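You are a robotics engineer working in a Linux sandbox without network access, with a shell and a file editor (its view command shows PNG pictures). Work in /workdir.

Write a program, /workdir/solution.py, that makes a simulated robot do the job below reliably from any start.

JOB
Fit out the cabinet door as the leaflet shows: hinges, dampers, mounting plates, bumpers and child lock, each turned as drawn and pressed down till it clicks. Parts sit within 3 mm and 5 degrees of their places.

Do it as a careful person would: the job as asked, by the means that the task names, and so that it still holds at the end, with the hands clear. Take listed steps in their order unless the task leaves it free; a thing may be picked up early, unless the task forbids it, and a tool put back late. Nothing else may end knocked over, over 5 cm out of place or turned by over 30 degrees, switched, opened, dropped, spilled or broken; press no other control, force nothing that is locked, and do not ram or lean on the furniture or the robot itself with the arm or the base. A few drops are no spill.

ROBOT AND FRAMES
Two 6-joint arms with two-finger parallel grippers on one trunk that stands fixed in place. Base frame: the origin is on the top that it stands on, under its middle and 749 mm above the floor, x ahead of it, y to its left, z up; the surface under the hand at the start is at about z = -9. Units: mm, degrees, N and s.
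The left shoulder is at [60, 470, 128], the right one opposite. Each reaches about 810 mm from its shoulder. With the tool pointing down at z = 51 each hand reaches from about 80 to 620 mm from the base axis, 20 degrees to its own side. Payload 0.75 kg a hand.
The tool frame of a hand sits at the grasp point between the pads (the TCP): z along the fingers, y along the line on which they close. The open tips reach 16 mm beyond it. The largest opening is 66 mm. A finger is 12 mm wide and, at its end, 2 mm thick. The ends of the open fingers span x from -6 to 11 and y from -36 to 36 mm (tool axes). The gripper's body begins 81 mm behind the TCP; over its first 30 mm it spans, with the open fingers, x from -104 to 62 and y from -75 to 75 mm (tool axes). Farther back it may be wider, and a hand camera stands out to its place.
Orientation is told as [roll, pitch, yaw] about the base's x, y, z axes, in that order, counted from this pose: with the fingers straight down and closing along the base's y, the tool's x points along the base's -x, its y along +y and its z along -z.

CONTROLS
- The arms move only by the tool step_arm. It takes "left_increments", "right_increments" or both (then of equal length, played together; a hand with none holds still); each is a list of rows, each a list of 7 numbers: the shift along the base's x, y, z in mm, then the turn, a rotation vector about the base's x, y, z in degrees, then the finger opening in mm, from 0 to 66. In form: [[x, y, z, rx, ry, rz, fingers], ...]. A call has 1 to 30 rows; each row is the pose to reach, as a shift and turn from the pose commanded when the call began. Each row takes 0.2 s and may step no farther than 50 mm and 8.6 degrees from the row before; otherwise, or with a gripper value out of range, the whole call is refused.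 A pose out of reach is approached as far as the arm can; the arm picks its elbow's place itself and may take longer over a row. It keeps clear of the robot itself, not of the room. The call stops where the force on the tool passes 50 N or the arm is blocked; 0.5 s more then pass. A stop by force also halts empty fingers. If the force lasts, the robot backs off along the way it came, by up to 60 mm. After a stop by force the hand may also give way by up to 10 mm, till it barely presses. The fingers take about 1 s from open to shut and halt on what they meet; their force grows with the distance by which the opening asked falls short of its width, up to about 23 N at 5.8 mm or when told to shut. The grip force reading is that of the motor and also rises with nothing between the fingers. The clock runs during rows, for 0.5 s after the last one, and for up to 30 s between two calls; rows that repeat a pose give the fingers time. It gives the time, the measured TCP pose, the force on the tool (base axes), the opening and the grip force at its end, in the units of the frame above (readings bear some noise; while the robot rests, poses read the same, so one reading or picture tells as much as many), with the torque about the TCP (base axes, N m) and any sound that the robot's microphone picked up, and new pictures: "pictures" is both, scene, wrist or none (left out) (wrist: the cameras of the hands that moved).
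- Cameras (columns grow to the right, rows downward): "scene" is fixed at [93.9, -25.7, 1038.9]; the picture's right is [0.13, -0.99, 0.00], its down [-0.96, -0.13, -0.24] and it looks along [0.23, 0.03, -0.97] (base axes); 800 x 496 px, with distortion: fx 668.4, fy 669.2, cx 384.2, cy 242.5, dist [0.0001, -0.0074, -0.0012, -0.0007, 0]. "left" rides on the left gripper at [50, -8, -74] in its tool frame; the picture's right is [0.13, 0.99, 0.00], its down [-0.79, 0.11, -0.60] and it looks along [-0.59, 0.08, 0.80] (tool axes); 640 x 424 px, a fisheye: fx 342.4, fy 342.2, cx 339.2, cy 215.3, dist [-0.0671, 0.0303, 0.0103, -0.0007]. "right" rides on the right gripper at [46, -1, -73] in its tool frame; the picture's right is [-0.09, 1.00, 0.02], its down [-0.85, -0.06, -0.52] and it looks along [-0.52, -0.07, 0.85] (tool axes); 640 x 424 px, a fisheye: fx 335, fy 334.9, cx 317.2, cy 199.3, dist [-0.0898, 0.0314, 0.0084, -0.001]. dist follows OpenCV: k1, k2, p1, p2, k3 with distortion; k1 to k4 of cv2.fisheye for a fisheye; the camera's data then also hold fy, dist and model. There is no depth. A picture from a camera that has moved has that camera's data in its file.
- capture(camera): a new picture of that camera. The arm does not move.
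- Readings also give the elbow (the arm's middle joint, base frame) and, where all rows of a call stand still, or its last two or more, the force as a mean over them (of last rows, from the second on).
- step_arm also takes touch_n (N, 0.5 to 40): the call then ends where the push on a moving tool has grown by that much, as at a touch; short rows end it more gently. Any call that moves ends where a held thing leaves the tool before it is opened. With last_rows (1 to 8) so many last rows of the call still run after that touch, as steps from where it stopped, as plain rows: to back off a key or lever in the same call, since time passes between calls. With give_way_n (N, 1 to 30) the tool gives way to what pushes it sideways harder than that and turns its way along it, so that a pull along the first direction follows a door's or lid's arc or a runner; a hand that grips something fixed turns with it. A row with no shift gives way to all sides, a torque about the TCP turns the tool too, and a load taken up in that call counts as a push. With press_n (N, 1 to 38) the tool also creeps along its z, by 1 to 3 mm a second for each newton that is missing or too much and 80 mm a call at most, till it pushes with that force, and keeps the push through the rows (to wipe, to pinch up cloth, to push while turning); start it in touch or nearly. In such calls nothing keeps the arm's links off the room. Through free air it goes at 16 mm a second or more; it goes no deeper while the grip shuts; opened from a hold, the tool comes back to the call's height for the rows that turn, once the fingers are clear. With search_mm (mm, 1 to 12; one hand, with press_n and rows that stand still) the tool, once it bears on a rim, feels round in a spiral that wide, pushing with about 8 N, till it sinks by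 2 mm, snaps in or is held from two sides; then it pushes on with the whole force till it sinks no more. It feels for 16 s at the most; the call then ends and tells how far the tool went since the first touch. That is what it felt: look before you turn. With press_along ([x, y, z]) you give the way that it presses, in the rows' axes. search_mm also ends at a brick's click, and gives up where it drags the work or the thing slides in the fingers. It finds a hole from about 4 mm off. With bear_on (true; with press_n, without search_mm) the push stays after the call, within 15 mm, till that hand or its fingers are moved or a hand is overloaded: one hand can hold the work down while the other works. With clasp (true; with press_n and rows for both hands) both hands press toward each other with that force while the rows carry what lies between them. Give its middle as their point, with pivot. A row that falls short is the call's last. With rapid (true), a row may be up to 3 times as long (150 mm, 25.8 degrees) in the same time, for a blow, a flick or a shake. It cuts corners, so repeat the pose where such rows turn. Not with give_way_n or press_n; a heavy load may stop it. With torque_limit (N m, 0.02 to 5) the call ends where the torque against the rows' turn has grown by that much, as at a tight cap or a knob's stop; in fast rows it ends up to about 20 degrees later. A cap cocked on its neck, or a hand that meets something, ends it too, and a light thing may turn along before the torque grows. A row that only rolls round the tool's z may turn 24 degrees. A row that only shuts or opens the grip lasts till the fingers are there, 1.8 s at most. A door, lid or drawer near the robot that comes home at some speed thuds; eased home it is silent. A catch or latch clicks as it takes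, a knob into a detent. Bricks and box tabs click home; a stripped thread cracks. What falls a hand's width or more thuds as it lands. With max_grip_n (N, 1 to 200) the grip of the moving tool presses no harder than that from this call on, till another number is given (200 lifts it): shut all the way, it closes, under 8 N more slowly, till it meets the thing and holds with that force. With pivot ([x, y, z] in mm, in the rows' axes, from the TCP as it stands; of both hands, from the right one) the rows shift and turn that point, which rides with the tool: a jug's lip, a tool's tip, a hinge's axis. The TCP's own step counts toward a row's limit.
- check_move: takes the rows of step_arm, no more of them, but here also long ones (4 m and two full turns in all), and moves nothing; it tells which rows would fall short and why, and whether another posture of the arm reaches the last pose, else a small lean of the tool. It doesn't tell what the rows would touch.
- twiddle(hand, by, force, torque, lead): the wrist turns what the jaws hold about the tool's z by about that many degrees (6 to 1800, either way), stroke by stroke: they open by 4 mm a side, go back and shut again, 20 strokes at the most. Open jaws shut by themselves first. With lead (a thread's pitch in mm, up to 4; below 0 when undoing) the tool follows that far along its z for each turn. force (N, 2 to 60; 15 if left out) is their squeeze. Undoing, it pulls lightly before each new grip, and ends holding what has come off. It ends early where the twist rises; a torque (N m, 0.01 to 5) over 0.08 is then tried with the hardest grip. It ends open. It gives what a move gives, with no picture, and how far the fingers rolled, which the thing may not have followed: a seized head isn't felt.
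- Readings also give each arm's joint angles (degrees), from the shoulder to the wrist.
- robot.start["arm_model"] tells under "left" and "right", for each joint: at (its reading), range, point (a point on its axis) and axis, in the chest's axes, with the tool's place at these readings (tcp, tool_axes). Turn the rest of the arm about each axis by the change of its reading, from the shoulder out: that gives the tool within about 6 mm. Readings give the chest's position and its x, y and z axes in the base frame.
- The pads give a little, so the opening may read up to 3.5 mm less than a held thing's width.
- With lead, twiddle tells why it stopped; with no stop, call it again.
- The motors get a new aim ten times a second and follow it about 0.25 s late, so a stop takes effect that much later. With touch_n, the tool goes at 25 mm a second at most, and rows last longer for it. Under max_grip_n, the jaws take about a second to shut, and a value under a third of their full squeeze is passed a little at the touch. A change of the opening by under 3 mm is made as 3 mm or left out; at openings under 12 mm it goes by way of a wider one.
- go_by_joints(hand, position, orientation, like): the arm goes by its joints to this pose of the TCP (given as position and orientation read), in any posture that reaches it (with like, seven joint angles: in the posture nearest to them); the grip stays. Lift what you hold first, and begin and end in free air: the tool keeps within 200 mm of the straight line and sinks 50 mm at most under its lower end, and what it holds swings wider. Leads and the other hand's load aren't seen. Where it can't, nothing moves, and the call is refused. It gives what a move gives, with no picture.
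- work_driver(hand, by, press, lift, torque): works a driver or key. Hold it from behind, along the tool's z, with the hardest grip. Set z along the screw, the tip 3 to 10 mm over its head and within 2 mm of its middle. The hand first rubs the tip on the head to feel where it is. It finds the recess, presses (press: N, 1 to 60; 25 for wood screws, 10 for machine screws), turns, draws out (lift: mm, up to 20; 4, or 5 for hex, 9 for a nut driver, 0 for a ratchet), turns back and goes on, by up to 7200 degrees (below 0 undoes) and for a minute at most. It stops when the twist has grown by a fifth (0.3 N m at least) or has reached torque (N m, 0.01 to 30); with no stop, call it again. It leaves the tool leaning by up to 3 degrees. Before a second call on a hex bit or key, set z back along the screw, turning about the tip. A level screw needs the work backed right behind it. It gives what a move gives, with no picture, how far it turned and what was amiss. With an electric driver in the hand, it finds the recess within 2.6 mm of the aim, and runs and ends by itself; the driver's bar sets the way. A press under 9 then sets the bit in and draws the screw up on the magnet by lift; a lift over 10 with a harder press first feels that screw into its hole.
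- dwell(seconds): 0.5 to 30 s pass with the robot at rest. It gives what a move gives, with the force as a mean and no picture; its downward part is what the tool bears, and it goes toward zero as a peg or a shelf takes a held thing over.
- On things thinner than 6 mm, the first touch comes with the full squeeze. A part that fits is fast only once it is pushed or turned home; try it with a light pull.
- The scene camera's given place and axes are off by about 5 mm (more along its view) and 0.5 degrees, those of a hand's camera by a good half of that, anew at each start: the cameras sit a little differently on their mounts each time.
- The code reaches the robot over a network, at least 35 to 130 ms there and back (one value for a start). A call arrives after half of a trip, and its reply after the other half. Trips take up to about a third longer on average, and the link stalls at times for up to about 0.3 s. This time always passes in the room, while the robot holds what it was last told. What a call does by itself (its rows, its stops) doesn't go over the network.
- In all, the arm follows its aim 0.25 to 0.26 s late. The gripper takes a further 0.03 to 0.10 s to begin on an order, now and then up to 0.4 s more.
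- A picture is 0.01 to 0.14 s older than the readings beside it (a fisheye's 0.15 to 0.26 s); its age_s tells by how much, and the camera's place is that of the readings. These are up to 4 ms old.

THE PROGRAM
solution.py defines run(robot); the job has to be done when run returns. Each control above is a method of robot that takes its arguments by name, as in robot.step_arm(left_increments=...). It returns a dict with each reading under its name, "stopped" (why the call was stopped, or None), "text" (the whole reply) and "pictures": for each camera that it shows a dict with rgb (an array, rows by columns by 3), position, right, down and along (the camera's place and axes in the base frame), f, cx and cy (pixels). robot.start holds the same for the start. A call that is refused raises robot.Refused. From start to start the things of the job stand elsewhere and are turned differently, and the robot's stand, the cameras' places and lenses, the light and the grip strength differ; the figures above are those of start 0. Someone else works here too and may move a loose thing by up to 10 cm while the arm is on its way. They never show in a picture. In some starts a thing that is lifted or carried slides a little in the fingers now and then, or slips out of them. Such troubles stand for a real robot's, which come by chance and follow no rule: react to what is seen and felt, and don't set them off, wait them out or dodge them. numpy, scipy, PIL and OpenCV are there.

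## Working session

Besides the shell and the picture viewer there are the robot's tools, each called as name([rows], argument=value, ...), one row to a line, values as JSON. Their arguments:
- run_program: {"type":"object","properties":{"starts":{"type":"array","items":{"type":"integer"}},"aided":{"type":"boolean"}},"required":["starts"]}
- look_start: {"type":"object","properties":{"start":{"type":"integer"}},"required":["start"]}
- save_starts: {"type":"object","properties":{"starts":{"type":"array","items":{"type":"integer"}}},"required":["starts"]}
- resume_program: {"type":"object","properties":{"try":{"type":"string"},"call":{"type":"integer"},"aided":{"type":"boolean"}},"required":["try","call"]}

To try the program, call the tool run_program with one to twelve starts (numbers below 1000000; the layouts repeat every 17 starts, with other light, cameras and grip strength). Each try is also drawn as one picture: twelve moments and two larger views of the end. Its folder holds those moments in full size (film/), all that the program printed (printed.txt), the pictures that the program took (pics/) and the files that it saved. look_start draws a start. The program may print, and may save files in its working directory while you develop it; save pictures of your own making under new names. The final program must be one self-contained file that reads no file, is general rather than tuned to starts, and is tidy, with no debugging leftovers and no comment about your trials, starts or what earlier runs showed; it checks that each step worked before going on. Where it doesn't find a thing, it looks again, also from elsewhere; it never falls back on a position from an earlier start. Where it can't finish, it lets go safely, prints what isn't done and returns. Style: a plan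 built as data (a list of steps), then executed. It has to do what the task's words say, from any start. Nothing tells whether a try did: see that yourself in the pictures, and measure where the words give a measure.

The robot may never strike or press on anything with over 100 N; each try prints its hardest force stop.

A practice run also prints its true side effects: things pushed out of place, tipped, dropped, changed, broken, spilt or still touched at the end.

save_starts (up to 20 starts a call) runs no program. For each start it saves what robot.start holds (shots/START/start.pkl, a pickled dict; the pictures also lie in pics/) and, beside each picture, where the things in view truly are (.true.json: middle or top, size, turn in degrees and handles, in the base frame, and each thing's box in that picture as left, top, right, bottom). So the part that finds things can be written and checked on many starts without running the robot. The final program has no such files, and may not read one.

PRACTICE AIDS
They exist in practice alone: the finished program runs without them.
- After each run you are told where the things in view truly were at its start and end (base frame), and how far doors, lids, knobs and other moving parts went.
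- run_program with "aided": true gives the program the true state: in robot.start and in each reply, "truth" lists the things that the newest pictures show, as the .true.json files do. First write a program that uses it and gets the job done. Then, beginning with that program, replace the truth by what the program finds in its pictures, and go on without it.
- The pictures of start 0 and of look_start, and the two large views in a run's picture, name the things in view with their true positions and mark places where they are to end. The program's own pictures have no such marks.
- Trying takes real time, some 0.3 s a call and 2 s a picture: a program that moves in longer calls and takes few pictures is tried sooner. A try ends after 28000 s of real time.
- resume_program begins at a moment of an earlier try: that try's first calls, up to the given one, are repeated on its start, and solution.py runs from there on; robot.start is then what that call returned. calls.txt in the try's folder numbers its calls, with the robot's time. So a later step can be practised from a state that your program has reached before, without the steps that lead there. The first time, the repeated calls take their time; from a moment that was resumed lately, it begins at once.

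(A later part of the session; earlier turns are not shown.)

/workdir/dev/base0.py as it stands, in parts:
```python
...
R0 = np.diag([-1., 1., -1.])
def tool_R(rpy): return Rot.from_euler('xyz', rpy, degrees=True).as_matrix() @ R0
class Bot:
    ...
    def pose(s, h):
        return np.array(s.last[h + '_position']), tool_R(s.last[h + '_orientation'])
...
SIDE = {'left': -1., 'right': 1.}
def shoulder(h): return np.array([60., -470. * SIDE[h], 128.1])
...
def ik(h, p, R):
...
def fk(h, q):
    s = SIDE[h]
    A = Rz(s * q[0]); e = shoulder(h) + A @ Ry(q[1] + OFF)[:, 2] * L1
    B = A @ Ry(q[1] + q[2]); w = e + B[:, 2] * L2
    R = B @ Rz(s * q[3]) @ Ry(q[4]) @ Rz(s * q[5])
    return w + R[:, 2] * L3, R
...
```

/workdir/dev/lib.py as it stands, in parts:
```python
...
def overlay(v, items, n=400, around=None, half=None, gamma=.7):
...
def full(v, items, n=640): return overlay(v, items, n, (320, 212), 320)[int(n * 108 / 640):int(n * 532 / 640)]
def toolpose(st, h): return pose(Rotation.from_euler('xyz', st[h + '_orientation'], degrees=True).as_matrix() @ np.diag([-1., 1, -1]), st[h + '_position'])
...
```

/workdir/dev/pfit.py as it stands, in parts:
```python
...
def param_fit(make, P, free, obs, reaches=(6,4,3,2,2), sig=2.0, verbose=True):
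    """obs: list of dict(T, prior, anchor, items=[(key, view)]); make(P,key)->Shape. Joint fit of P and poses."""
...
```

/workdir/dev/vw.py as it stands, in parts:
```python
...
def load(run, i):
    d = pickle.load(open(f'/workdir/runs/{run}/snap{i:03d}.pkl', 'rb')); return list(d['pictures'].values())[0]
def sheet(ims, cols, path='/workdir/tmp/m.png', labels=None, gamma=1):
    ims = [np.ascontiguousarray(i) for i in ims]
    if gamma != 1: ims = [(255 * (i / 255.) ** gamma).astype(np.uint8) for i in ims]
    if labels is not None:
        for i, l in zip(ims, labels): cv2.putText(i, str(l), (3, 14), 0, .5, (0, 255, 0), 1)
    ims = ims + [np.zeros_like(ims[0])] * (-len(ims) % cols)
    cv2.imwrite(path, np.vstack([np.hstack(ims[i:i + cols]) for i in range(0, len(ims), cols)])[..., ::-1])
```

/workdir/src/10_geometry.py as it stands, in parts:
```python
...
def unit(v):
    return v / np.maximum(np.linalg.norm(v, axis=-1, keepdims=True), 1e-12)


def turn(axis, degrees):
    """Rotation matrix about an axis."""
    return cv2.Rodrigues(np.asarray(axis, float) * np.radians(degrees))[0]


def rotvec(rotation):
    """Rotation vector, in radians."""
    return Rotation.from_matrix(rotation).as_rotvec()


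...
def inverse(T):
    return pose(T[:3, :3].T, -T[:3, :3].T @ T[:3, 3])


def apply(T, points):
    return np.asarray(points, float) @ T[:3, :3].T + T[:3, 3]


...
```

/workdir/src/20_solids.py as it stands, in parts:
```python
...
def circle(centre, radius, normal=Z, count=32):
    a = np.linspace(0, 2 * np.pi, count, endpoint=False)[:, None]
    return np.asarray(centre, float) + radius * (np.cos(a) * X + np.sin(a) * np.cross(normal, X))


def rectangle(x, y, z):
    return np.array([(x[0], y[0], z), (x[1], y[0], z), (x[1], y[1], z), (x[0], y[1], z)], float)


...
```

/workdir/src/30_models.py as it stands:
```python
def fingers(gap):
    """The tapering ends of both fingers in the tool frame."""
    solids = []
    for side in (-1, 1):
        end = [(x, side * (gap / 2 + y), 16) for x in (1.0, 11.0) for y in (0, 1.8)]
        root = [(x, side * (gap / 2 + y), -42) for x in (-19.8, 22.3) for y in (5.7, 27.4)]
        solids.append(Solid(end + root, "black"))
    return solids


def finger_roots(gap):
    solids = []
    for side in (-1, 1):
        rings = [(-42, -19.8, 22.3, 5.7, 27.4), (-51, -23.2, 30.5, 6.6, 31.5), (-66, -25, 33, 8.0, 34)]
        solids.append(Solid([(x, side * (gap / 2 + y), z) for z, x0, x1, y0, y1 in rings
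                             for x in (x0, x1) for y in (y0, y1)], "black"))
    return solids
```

View /workdir/tmp/m.png

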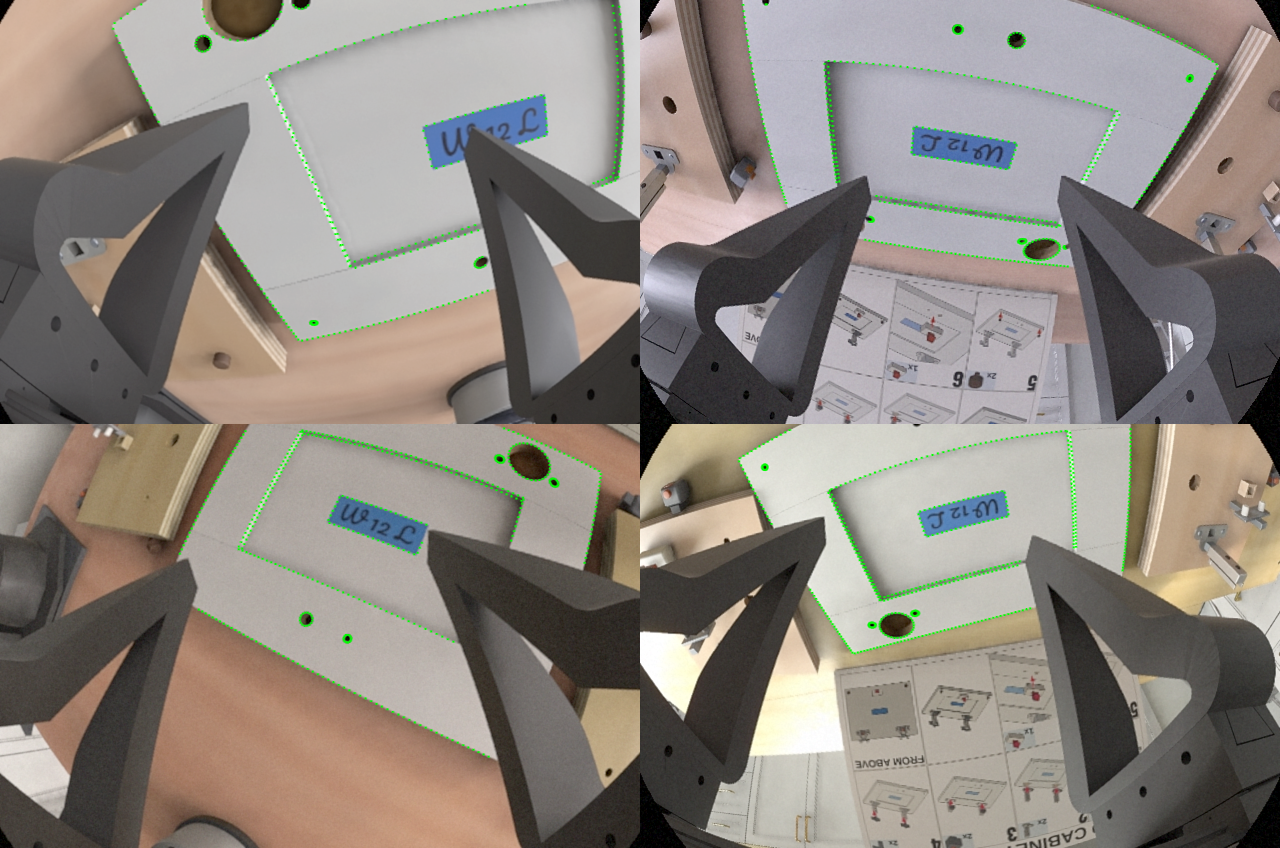

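```bash
cd /workdir/dev; sed -i 's/for x in (1.0, 11.0)/for x in (-0.8, 9.2)/; s/+ y), 16) for/+ y), 15.3) for/; s/-42) for x in (-19.8, 22.3)/-42.7) for x in (-21.7, 20.4)/; s/(-42, -19.8, 22.3, 5.7, 27.4), (-51, -23.2, 30.5, 6.6, 31.5), (-66, -25, 33, 8.0, 34)/(-42.7, -21.7, 20.4, 5.7, 27.4), (-52, -25, 29, 6.6, 31.5), (-66, -27, 31, 8.0, 34)/' ../src/30_models.py
sed -i 's/^P=param_fit.*/P=dict(DP,rd=5,ty0=-14,ty1=10,cr=17.3,dr=3.7,br=2.4,l1=4.7,l2=2.6)/' f3.py; python3 f3.py >/dev/null
cat > k1.py <<'EOF'
from lib import *
import base0
from scipy.optimize import least_squares
O=pickle.load(open('../tmp/doorobs.pkl','rb'))
def chain(h,q):
    s=base0.SIDE[h]; P=[base0.shoulder(h)]; A=turn(Z,s*q[0]); e=P[0]+A@turn(Y,q[1]+11.27)[:,2]*305.9
    B=A@turn(Y,q[1]+q[2]); w=e+B[:,2]*300; C=B@turn(Z,s*q[3]); R=C@turn(Y,q[4])@turn(Z,s*q[5])
    return pose(R,w+R[:,2]*199.8),[P[0],P[0],e,w,w,w],[s*Z,A[:,1],A[:,1],s*B[:,2],C[:,1],s*R[:,2]]
def grav(h,q):
    T,P,A=chain(h,q); m=[(1,.8,P[0]+.68*(P[2]-P[0])),(2,.74,P[2]+.6*(P[3]-P[2])),(5,1.0,apply(T,[-12,0,-105]))]
    return np.array([sum(np.cross(c-P[j],-Z*9.81*ms)@A[j] for k,ms,c in m if k>=j) for j in range(6)])/1000
D={}
for o in O:
    if o['fit'][1]<.7: continue
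    h=o['h']; st=o['state']; q=np.array(st[h+'_joint angles'])[[0,1,3,4,5,6]]
    Tr=toolpose(st,h); Tt=o['anchor']@inverse(o['fit'][0])@o['C']@inverse(o['M'])
    D.setdefault((o['run'],h),[]).append((q,Tr,Tt,o))
if __name__=='__main__':
  img=np.full((6*200,6*260,3),255,np.uint8)
  for r,(k,L) in enumerate(D.items()):
    h=k[1]; dq=[];G=[]
    for q,Tr,Tt,o in L:
        a=base0.ik(h,Tr[:3,3],Tr[:3,:3]); b=base0.ik(h,Tt[:3,3],Tt[:3,:3])
        if a is None or b is None or q[2]<35: continue
        dq.append(b-a); G.append(grav(h,q))
    dq=np.array(dq); G=np.array(G); print(k,len(dq),dq.mean(0),dq.std(0),'pos',np.mean([Tt[:3,3]-Tr[:3,3] for q,Tr,Tt,o in L],0),np.std([Tt[:3,3]-Tr[:3,3] for q,Tr,Tt,o in L],0))
    for j in range(6):
        cv2.rectangle(img,(j*260,r*200),(j*260+259,r*200+199),(0,0,0))
        g=G[:,j] if j else np.arange(len(G))*1.
        for x,y in zip((g-g.min())/(np.ptp(g)+1e-9),dq[:,j]-np.median(dq[:,j])): cv2.circle(img,(int(j*260+10+240*x),int(r*200+100-np.clip(y,-2,2)*48)),2,(0,0,200),-1)
  cv2.imwrite('../tmp/m.png',img); print(G.min(0),G.max(0))
EOF
python3 k1.py
```

```text
('006_start4', 'left') 30 [-0.41  0.15 -0.13  0.15  0.36  0.88] [0.14 0.28 0.47 0.36 0.47 0.39] pos [ 2.16  2.32 -0.82] [0.72 0.62 0.58]
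('006_start4', 'right') 52 [-1.19  1.3  -1.6   0.56  3.44 -5.84] [0.19 0.3  0.68 0.44 0.52 0.51] pos [ 5.38 -8.48 -4.19] [3.4  2.13 2.22]
('006_start9', 'left') 58 [-0.36  0.9  -1.33 -0.89  2.23  0.04] [0.17 0.23 0.43 0.3  0.37 0.31] pos [ 3.67  4.42 -1.12] [2.24 1.31 1.83]
('006_start9', 'right') 58 [-0.79 -0.28  0.12  2.17 -0.02 -2.53] [0.08 0.25 0.33 0.24 0.39 0.21] pos [ 0.75 -1.01  1.74] [1.13 1.16 1.61]
('006_start11', 'left') 60 [ 0.79 -0.29  0.83 -1.15 -1.79  0.01] [0.14 0.38 0.58 0.41 0.52 0.44] pos [-1.81 -3.51 -1.71] [0.95 1.55 1.26]
('006_start11', 'right') 58 [-1.55 -0.41  0.32  3.81  0.99 -3.55] [0.1  0.33 0.52 0.3  0.48 0.31] pos [ 0.8  -5.08  1.69] [2.3  2.69 3.9 ]
[ 0.    5.89  3.82 -0.5  -0.3  -0.05] [0.   9.91 4.54 0.53 0.48 0.05]
```

View /workdir/tmp/m.png

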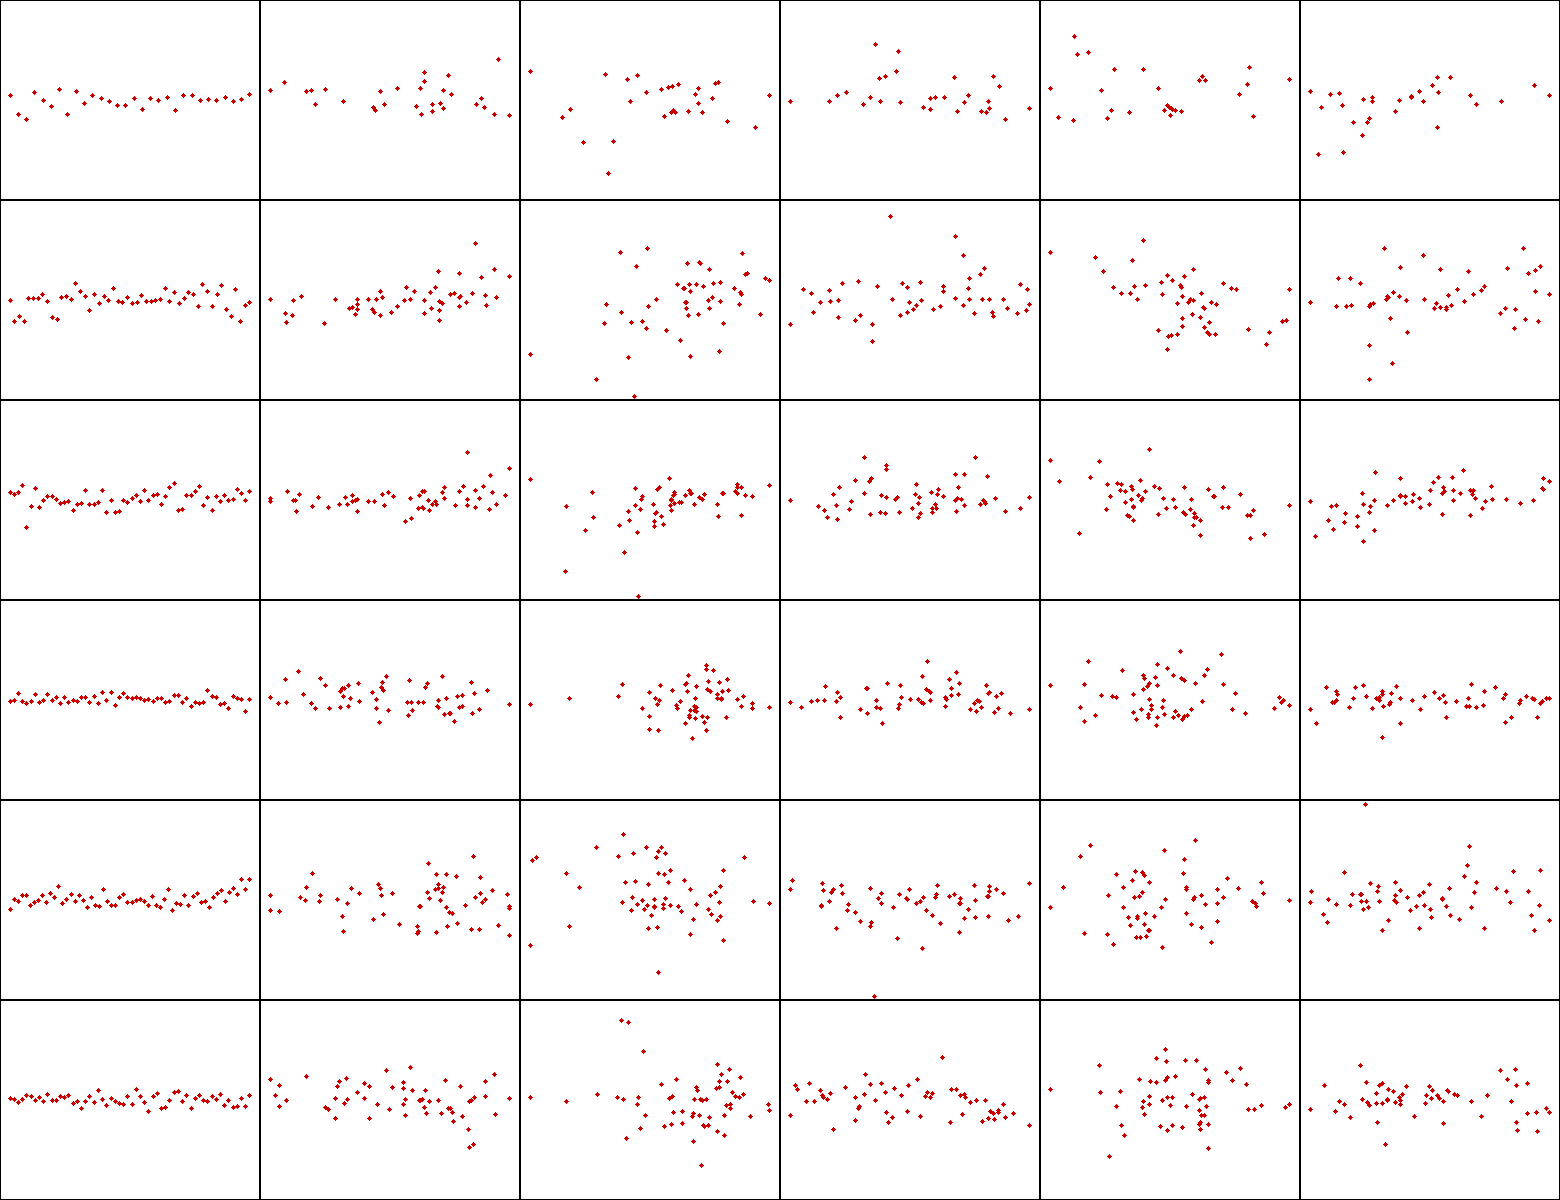

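```bash
cd /workdir/dev; cat > k2.py <<'EOF'
from k1 import *
def skew(v): return np.cross(np.eye(3),v)
def cols(h,q,Tr,Tt,o):
    T,P,A=chain(h,q); p=Tr[:3,3]; R=Tr[:3,:3]
    J=np.array([np.r_[np.cross(a,p-c),a] for a,c in zip(A,P)]).T*np.pi/180
    c=o['anchor'][:3,3]+[0,0,21]
    C={'off':J,'door':np.c_[np.eye(6)[:,:3],np.r_[np.cross(Z,p-c),Z]*.01,np.r_[o['C'][:3,3]-c,0,0,0]*.001],
       'mount':np.kron(np.diag([1,.01]),R),'sag':(J*grav(h,q))[:,1:5],'gain':J*q/100,
       'len':np.c_[np.r_[unit(P[2]-P[0]),0,0,0],np.r_[unit(P[3]-P[2]),0,0,0]],
       'tilt':np.c_[np.r_[np.cross(X,p-P[0]),X],np.r_[np.cross(Y,p-P[0]),Y]]*.01,
       'sin':np.c_[J*np.sin(np.radians(q)),J*np.cos(np.radians(q))],
       'play':(J*np.tanh(grav(h,q)/.02))[:,3:]}
    st=o['state']; w=np.r_[np.array(st[h+'_wrist_force'])/1000,st[h+'_ft_torque']]; tau=J.T@w*180/np.pi
    C['fric']=J*tau
    return C
for k,L in D.items():
    h=k[1]; L=[l for l in L if l[0][2]>25]
    off=np.zeros(6)
    for it in range(3):
        E=[];Cs=[];Ws=[]
        for q,Tr,Tt,o in L:
            q=base0.ik(h,Tr[:3,3],Tr[:3,:3]); Tp=chain(h,q+off)[0]
            E.append(np.r_[Tt[:3,3]-Tp[:3,3],rotvec(Tt[:3,:3]@Tp[:3,:3].T)]); Cs.append(cols(h,q+off,Tp,Tt,o))
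        E=np.array(E); W=np.diag([1,1,1,150,150,150])
        def solve(names):
            A=np.vstack([W@np.hstack([c[n] for n in names]) for c in Cs]); b=(E@W).ravel(); w=np.ones(len(b))
            for _ in range(5):
                x=np.linalg.solve((A.T*w)@A+1e-3*np.eye(A.shape[1]),(A.T*w)@b); r=(b-A@x).reshape(-1,6); w=np.repeat(1/(1+(r**2).sum(1)/2),6)
            return x,r
        off+=solve(['off','door'])[0][:6]
    print(k)
    for names in (['off','door'],['off','door','mount'],*[['off','door','mount',n] for n in ('sag','gain','len','tilt','sin','play','fric')]):
        x,r=solve(names); print('  ',names[-1].ljust(6),1.48*np.median(abs(r),0), x[-Cs[0][names[-1]].shape[1]:][:6])
EOF
python3 k2.py
```

```text
('006_start4', 'left')
   door   [0.44 0.32 0.26 0.5  0.64 0.26] [ 0.86 -1.04  0.97 -1.21 -3.89]
   mount  [0.19 0.16 0.15 0.13 0.14 0.1 ] [-0.73  0.2   1.08  0.22 -0.48 -0.01]
   sag    [0.21 0.14 0.16 0.12 0.12 0.08] [ 0.01 -0.   -0.02  0.04]
   gain   [0.21 0.15 0.16 0.13 0.12 0.09] [-0.08 -0.04 -0.14  0.04 -0.1   0.01]
   len    [0.22 0.16 0.16 0.13 0.12 0.09] [0.65 0.14]
   tilt   [0.19 0.16 0.17 0.12 0.11 0.1 ] [-0.02 -0.05]
   sin    [0.2  0.17 0.16 0.13 0.12 0.11] [-0.14  0.32 -0.03  0.01 -0.07  0.  ]
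   play   [0.22 0.14 0.16 0.13 0.11 0.11] [-0.01  0.01 -0.01]
   fric   [0.22 0.14 0.14 0.12 0.13 0.1 ] [-0.02  0.    0.01  0.06 -0.01 -0.07]
('006_start4', 'right')
   door   [0.59 0.5  0.46 0.82 0.53 0.28] [ 1.91  3.26  1.66  0.76 -6.65]
   mount  [0.43 0.39 0.43 0.2  0.39 0.14] [-0.93  0.36  0.8   0.15 -0.51 -0.01]
   sag    [0.45 0.39 0.39 0.22 0.4  0.16] [ 0.    0.05 -0.07 -0.07]
   gain   [0.41 0.38 0.48 0.23 0.38 0.12] [0.29 0.31 0.24 0.06 0.1  0.01]
   len    [0.43 0.39 0.43 0.2  0.39 0.14] [0.85 0.9 ]
   tilt   [0.32 0.26 0.26 0.19 0.22 0.11] [-0.21 -0.57]
   sin    [0.4  0.4  0.47 0.23 0.37 0.13] [ 0.28  0.06 -0.16  0.04  0.26  0.01]
   play   [0.43 0.37 0.44 0.19 0.4  0.13] [-0.    0.01  0.  ]
   fric   [0.42 0.37 0.45 0.2  0.38 0.13] [ 0.01  0.   -0.   -0.    0.    0.13]
('006_start9', 'left')
   door   [0.45 0.6  0.41 0.59 0.46 0.2 ] [ 2.   -2.86  0.17 -0.82 -6.68]
   mount  [0.29 0.28 0.33 0.16 0.26 0.15] [-0.81  0.24  0.46  0.1  -0.39  0.01]
   sag    [0.3  0.27 0.35 0.18 0.23 0.15] [ 0.   -0.03  0.16  0.05]
   gain   [0.3  0.28 0.32 0.17 0.22 0.13] [ 0.09  0.21  0.17 -0.22  0.04  0.01]
   len    [0.3  0.28 0.32 0.16 0.26 0.15] [3.67 3.6 ]
   tilt   [0.23 0.2  0.14 0.13 0.19 0.13] [0.2 0.6]
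   sin    [0.33 0.26 0.31 0.17 0.2  0.13] [-0.45  0.13 -0.03 -0.14 -0.17  0.02]
   play   [0.34 0.26 0.33 0.18 0.22 0.11] [ 0.03 -0.    0.02]
   fric   [0.3  0.28 0.35 0.15 0.25 0.14] [ 0.01  0.01 -0.01 -0.05 -0.   -0.19]
('006_start9', 'right')
   door   [0.48 0.59 0.66 0.52 0.53 0.26] [-0.5  -1.2   1.32  0.76 -7.16]
   mount  [0.46 0.47 0.64 0.28 0.46 0.18] [-0.64  0.19 -0.08  0.04 -0.36  0.01]
   sag    [0.46 0.43 0.66 0.27 0.47 0.19] [-0.01  0.21  0.09 -0.15]
   gain   [0.41 0.38 0.62 0.28 0.45 0.19] [-0.49 -0.75 -0.69 -0.05 -0.18  0.02]
   len    [0.45 0.45 0.62 0.29 0.45 0.18] [-6.68 -6.32]
   tilt   [0.32 0.27 0.23 0.16 0.21 0.13] [0.16 0.73]
   sin    [0.43 0.46 0.65 0.28 0.47 0.18] [-0.96 -0.57  0.27 -0.03 -0.27  0.01]
   play   [0.47 0.46 0.64 0.28 0.45 0.18] [0.01 0.01 0.  ]
   fric   [0.44 0.46 0.64 0.28 0.46 0.16] [ 0.    0.01 -0.01 -0.01  0.    0.05]
('006_start11', 'left')
   door   [0.45 0.45 0.43 0.54 0.75 0.21] [-1.47  2.28  0.7   1.25 -4.48]
   mount  [0.33 0.31 0.37 0.25 0.29 0.16] [-0.71  0.2   0.8   0.31 -0.38 -0.02]
   sag    [0.3  0.29 0.36 0.25 0.29 0.17] [ 0.01  0.09 -0.15 -0.13]
   gain   [0.32 0.32 0.41 0.26 0.28 0.17] [-0.12 -0.16 -0.21  0.22 -0.   -0.01]
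   len    [0.36 0.3  0.41 0.26 0.29 0.16] [-1.25 -1.58]
   tilt   [0.21 0.24 0.13 0.18 0.16 0.16] [-0.19 -0.56]
   sin    [0.31 0.32 0.4  0.22 0.28 0.17] [-0.04  0.02 -0.06  0.12  0.09 -0.01]
   play   [0.37 0.3  0.37 0.26 0.3  0.15] [-0.04 -0.01  0.  ]
   fric   [0.32 0.32 0.32 0.25 0.29 0.17] [ 0.    0.01  0.01  0.17 -0.01 -0.11]
('006_start11', 'right')
   door   [0.42 0.55 0.5  0.63 0.63 0.28] [-0.95 -2.44  0.91  0.95 -5.95]
   mount  [0.27 0.25 0.37 0.19 0.3  0.19] [-0.76  0.19  0.28 -0.19 -0.43  0.03]
   sag    [0.27 0.25 0.37 0.21 0.26 0.2 ] [-0.    0.01 -0.15 -0.14]
   gain   [0.27 0.24 0.35 0.2  0.24 0.18] [-0.2  -0.13 -0.04  0.2   0.04  0.  ]
   len    [0.27 0.26 0.35 0.19 0.27 0.18] [-5.67 -5.41]
   tilt   [0.25 0.23 0.2  0.17 0.17 0.15] [0.51 0.13]
   sin    [0.29 0.25 0.31 0.19 0.22 0.18] [-0.55 -0.39  0.16  0.14  0.01  0.  ]
   play   [0.3  0.26 0.37 0.17 0.26 0.19] [-0.03 -0.02 -0.  ]
   fric   [0.25 0.28 0.39 0.22 0.28 0.2 ] [-0.01  0.01 -0.01  0.11  0.02 -0.11]
```

```bash
cd /workdir
cat dev/base0.py > solution.py; cat >> solution.py <<'EOF'
def run(robot):
    np.set_printoptions(precision=2,suppress=True,linewidth=150)
    b = Bot(robot); h='right'
    cmd=[b.pose(h)[0],R0.copy()]
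    def go(qs,**kw):
        p0,Ra=cmd; ps=[fk(h,q) for q in qs]
        rows=[[*map(float,p-p0),*map(float,Rot.from_matrix(R@Ra.T).as_rotvec(degrees=True)),66.] for p,R in ps]
        b.last=robot.step_arm(right_increments=rows,**kw); cmd[:]=ps[-1]
        return ik(h,*b.pose(h))
    def travel(q):
        q0=ik(h,*cmd); return go([q0+(q-q0)*i/20 for i in range(1,21)])
    rng=np.random.default_rng(0)
    for P,R in (([380,-80,110],R0),([250,-300,110],tool_R([0,35,40]))):
        q=ik(h,P,R); print('q',q,'lag',q-travel(q))
        for a in list(np.arange(0,1.51,.25))+list(np.arange(1.25,-1.51,-.25)):
            c=q+a*np.array([.5,.5,.5,1,1,1]); m=go([c]); print(a,m-q,c-m,b.last['right_wrist_force'])
        b.last=robot.dwell(seconds=3); print('dwell',ik(h,*b.pose(h))-q)
        for rep,n,amp in ((1,12,1.),(2,10,1.),(1,24,1.)):
            E=[]
            for i in range(5):
                go([q+rng.uniform(-2,2,6)]*2)
                qs=[q+(-1)**k*amp*(1-k/n)*np.array([.5,-.6,.8,1.2,-1.2,1.2]) for k in range(n+1) for _ in range(rep)]
                m=go(qs); E.append(np.r_[m-q,b.pose(h)[0]-P])
            print(rep,n,np.mean(E,0),np.std(E,0))
EOF
```

```text
(no output)
```

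run_program(starts=[11], aided=true)

```text
start 11: the program ran to its end; ended at 216 s after 102 calls; force stops 0; side effects: none; picture: runs/007_start11/film.png
truly, at the start (base frame, mm): bored cabinet door middle [292.0, 25.0, 2.0], turned -92.0 degrees; cup hinge middle [379.0, 305.0, 44.0], turned -97.0 degrees; cup hinge middle [349.0, -267.0, 44.0], turned -107.0 degrees; hinge damper middle [309.0, 445.0, 2.0], turned 18.0 degrees; hinge damper middle [161.0, -212.0, 2.0], turned -109.0 degrees; mounting plate middle [326.0, 337.0, 42.0], turned 93.0 degrees; mounting plate middle [279.0, -258.0, 42.0], turned 85.0 degrees; door bumper middle [229.0, 272.0, 16.0], turned 110.0 degrees; door bumper middle [229.0, -338.0, -2.0], turned -55.0 degrees; child lock middle [198.0, -264.0, 31.0], turned -107.0 degrees; first hinge board middle [311.0, 313.0, 10.0], turned -97.0 degrees; second hinge board middle [283.0, -247.0, 10.0], turned -107.0 degrees
truly, at the end (base frame, mm): bored cabinet door middle [292.0, 25.0, 2.0], turned -92.0 degrees; cup hinge middle [379.0, 305.0, 44.0], turned -97.0 degrees; cup hinge middle [349.0, -267.0, 44.0], turned -107.0 degrees; hinge damper middle [309.0, 445.0, 2.0], turned 18.0 degrees; hinge damper middle [161.0, -212.0, 2.0], turned -109.0 degrees; mounting plate middle [326.0, 337.0, 42.0], turned 93.0 degrees; mounting plate middle [279.0, -258.0, 42.0], turned 85.0 degrees; door bumper middle [229.0, 272.0, 16.0], turned 110.0 degrees; door bumper middle [229.0, -338.0, -2.0], turned -55.0 degrees; child lock middle [198.0, -264.0, 31.0], turned -107.0 degrees; second hinge board middle [283.0, -247.0, 10.0], turned -107.0 degrees; first hinge board middle [311.0, 313.0, 10.0],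 turned -97.0 degrees; door leaflet middle [563.0, -7.0, 115.0], turned -100.0 degrees
0.8  1.49]
2 10 [ 0.01  1.1  -0.15  0.05  0.96  0.45 -2.24 -2.26 -8.84] [0.06 0.26 0.12 0.15 0.13 0.02 0.6  1.14 2.43]
1 24 [  0.01   1.35  -0.23   0.03   0.99   0.45  -2.04  -2.22 -10.58] [0.06 0.33 0.17 0.03 0.11 0.07 0.42 0.69 3.7 ]
q [ 41.26   8.82 109.37   0.73  96.8    1.11] lag [-0.41 -0.91  0.54 -0.12 -0.73 -0.83]
0.0 [ 0.46  0.75 -0.28  0.05  0.74  0.86] [-0.46 -0.75  0.28 -0.05 -0.74 -0.86] [6.2, 5.9, -0.8]
0.25 [ 0.47  0.66 -0.09  0.06  0.73  0.86] [-0.35 -0.53  0.21  0.19 -0.48 -0.61] [4.9, 5.3, -0.8]
0.5 [ 0.45  0.69 -0.08  0.5   1.08  0.82] [-0.2  -0.44  0.33 -0.   -0.58 -0.32] [4.8, 4.0, -0.3]
0.75 [0.44 0.64 0.21 0.66 1.33 1.15] [-0.07 -0.27  0.17  0.09 -0.58 -0.4 ] [2.8, 3.8, -0.6]
1.0 [0.47 0.68 0.19 0.84 1.71 1.51] [ 0.03 -0.18  0.31  0.16 -0.71 -0.51] [4.6, 2.9, -0.9]
1.25 [0.44 0.69 0.29 1.17 1.88 1.45] [ 0.19 -0.07  0.33  0.08 -0.63 -0.2 ] [2.3, 1.4, 1.0]
1.5 [0.45 0.69 0.44 1.19 2.04 1.47] [ 0.3   0.06  0.31  0.31 -0.54  0.03] [3.7, 1.3, 2.2]
1.25 [0.45 0.66 0.47 1.2  2.14 1.46] [ 0.18 -0.03  0.16  0.05 -0.89 -0.21] [0.5, -1.6, -0.4]
1.0 [0.4  0.66 0.47 1.22 2.02 1.5 ] [ 0.1  -0.16  0.03 -0.22 -1.02 -0.5 ] [-1.4, -1.1, 0.2]
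0.75 [0.45 0.66 0.43 0.78 1.89 1.4 ] [-0.07 -0.29 -0.05 -0.03 -1.14 -0.65] [-1.0, -0.7, -0.5]
0.5 [0.45 0.64 0.49 0.52 1.46 1.44] [-0.2  -0.39 -0.24 -0.02 -0.96 -0.94] [0.1, 0.5, -1.7]
0.25 [0.43 0.64 0.48 0.43 1.27 0.94] [-0.3  -0.51 -0.36 -0.18 -1.02 -0.69] [-0.7, 0.8, -2.9]
0.0 [0.45 0.64 0.39 0.13 1.07 0.92] [-0.45 -0.64 -0.39 -0.13 -1.07 -0.92] [-2.4, -1.0, -2.1]
-0.25 [ 0.39  0.68  0.27 -0.14  0.77  0.68] [-0.52 -0.8  -0.39 -0.11 -1.02 -0.93] [0.2, 0.1, -3.3]
-0.5 [ 0.25  0.6   0.2  -0.21  0.51  0.33] [-0.5  -0.85 -0.45 -0.29 -1.01 -0.83] [-0.5, 0.9, -3.6]
-0.75 [ 0.17  0.51  0.08 -0.63  0.23  0.14] [-0.55 -0.88 -0.45 -0.12 -0.98 -0.89] [0.0, 0.8, -3.9]
-1.0 [ 0.01  0.39 -0.11 -0.9  -0.07 -0.1 ] [-0.51 -0.89 -0.39 -0.1  -0.93 -0.9 ] [-1.5, 0.1, -3.4]
-1.25 [-0.33  0.35 -0.25 -1.01 -0.19 -0.55] [-0.29 -0.98 -0.37 -0.24 -1.06 -0.7 ] [-0.7, 1.0, -4.1]
-1.5 [-0.41  0.19 -0.43 -1.31 -0.45 -0.56] [-0.34 -0.94 -0.32 -0.19 -1.05 -0.94] [-2.5, -0.3, -3.2]
dwell [-0.4   0.16 -0.45 -1.31 -0.49 -0.56]
1 12 [ 0.12  0.54  0.02 -0.01  0.89  0.51 -2.44 -1.46 -0.62] [0.24 0.03 0.23 0.05 0.06 0.13 0.96 1.25 0.6 ]
2 10 [ 0.12  0.25 -0.02  0.01  0.89  0.53 -2.26 -1.22  0.76] [0.05 0.06 0.09 0.03 0.12 0.06 0.45 0.24 0.48]
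1 24 [ 0.2   0.27  0.03 -0.05  0.9   0.55 -2.58 -1.32  0.54] [0.13 0.23 0.09 0.05 0.02 0.07 0.72 0.21 1.2 ]
```

```bash
cd /workdir; head -23 runs/007_start11/printed.txt
```

```text
q [50.63 31.46 66.78  0.   81.76 50.63] lag [ 0.17 -0.14 -0.37  0.06 -0.99 -0.13]
0.0 [-0.21  0.13  0.4   0.    0.9   0.09] [ 0.21 -0.13 -0.4  -0.   -0.9  -0.09] [-5.6, -7.4, -0.8]
0.25 [-0.2   0.38  0.33  0.19  1.11  0.16] [ 0.33 -0.26 -0.21  0.06 -0.86  0.09] [-6.5, -9.2, -0.7]
0.5 [-0.02  0.49  0.17  0.29  1.23  0.82] [ 0.27 -0.24  0.08  0.21 -0.73 -0.32] [0.0, -1.0, 2.6]
0.75 [-0.03  0.47  0.27  0.69  1.46  0.86] [ 0.4  -0.1   0.11  0.06 -0.71 -0.11] [-2.0, -2.5, 0.9]
1.0 [0.1  0.89 0.21 1.03 2.13 0.91] [ 0.4  -0.39  0.29 -0.03 -1.13  0.09] [-3.5, -5.1, -0.4]
1.25 [0.28 0.98 0.25 1.22 2.26 1.17] [ 0.34 -0.35  0.37  0.03 -1.01  0.08] [-2.2, -4.2, -0.1]
1.5 [0.28 1.01 0.41 1.49 2.23 1.72] [ 0.47 -0.26  0.34  0.01 -0.73 -0.22] [0.9, 0.0, 2.2]
1.25 [0.35 1.08 0.34 1.29 2.34 1.81] [ 0.27 -0.46  0.29 -0.04 -1.09 -0.56] [-3.7, -4.6, 0.3]
1.0 [0.34 0.94 0.5  1.1  2.05 1.63] [ 0.16 -0.44  0.   -0.1  -1.05 -0.63] [-3.6, -5.7, 0.0]
0.75 [0.35 0.96 0.48 0.98 1.72 1.46] [ 0.03 -0.58 -0.1  -0.23 -0.97 -0.71] [-5.0, -4.5, -1.5]
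0.5 [0.36 1.02 0.19 0.59 1.78 1.34] [-0.11 -0.77  0.06 -0.09 -1.28 -0.84] [-5.6, -7.1, -2.3]
0.25 [0.36 0.99 0.06 0.46 1.11 0.77] [-0.23 -0.87  0.07 -0.21 -0.86 -0.52] [-1.0, -0.4, 0.5]
0.0 [0.37 0.97 0.05 0.02 1.04 0.75] [-0.37 -0.97 -0.05 -0.02 -1.04 -0.75] [-5.1, -5.1, -2.4]
-0.25 [ 0.29  1.02 -0.08 -0.09  0.92  0.49] [-0.42 -1.15 -0.05 -0.16 -1.17 -0.74] [-0.5, -0.1, -2.1]
-0.5 [ 0.06  1.02 -0.04 -0.19  0.68  0.07] [-0.31 -1.27 -0.21 -0.31 -1.18 -0.57] [-2.2, -2.1, -2.3]
-0.75 [ 0.01  1.01 -0.19 -0.38  0.42 -0.04] [-0.38 -1.39 -0.18 -0.37 -1.17 -0.71] [-1.7, -1.5, -2.7]
-1.0 [-0.17  1.03 -0.29 -0.57  0.09 -0.19] [-0.33 -1.53 -0.21 -0.43 -1.09 -0.81] [-3.0, -0.7, -3.5]
-1.25 [-0.2   1.02 -0.33 -0.82 -0.19 -0.37] [-0.43 -1.65 -0.3  -0.43 -1.06 -0.88] [-0.7, 0.7, -3.5]
-1.5 [-0.33  0.98 -0.81 -1.19 -0.64 -0.65] [-0.42 -1.73  0.06 -0.31 -0.86 -0.85] [5.4, 6.5, -0.6]
dwell [-0.36  0.92 -0.7  -1.12 -0.76 -0.68]
1 12 [ 0.15  0.69 -0.15 -0.02  0.89  0.44 -2.68 -1.3  -5.2 ] [0.17 0.17 0.07 0.09 0.14 0.08 1.09 0.8  1.49]
2 10 [ 0.01  1.1  -0.15  0.05  0.96  0.45 -2.24 -2.26 -8.84] [0.06 0.26 0.12 0.15 0.13 0.02 0.6  1.14 2.43]
```

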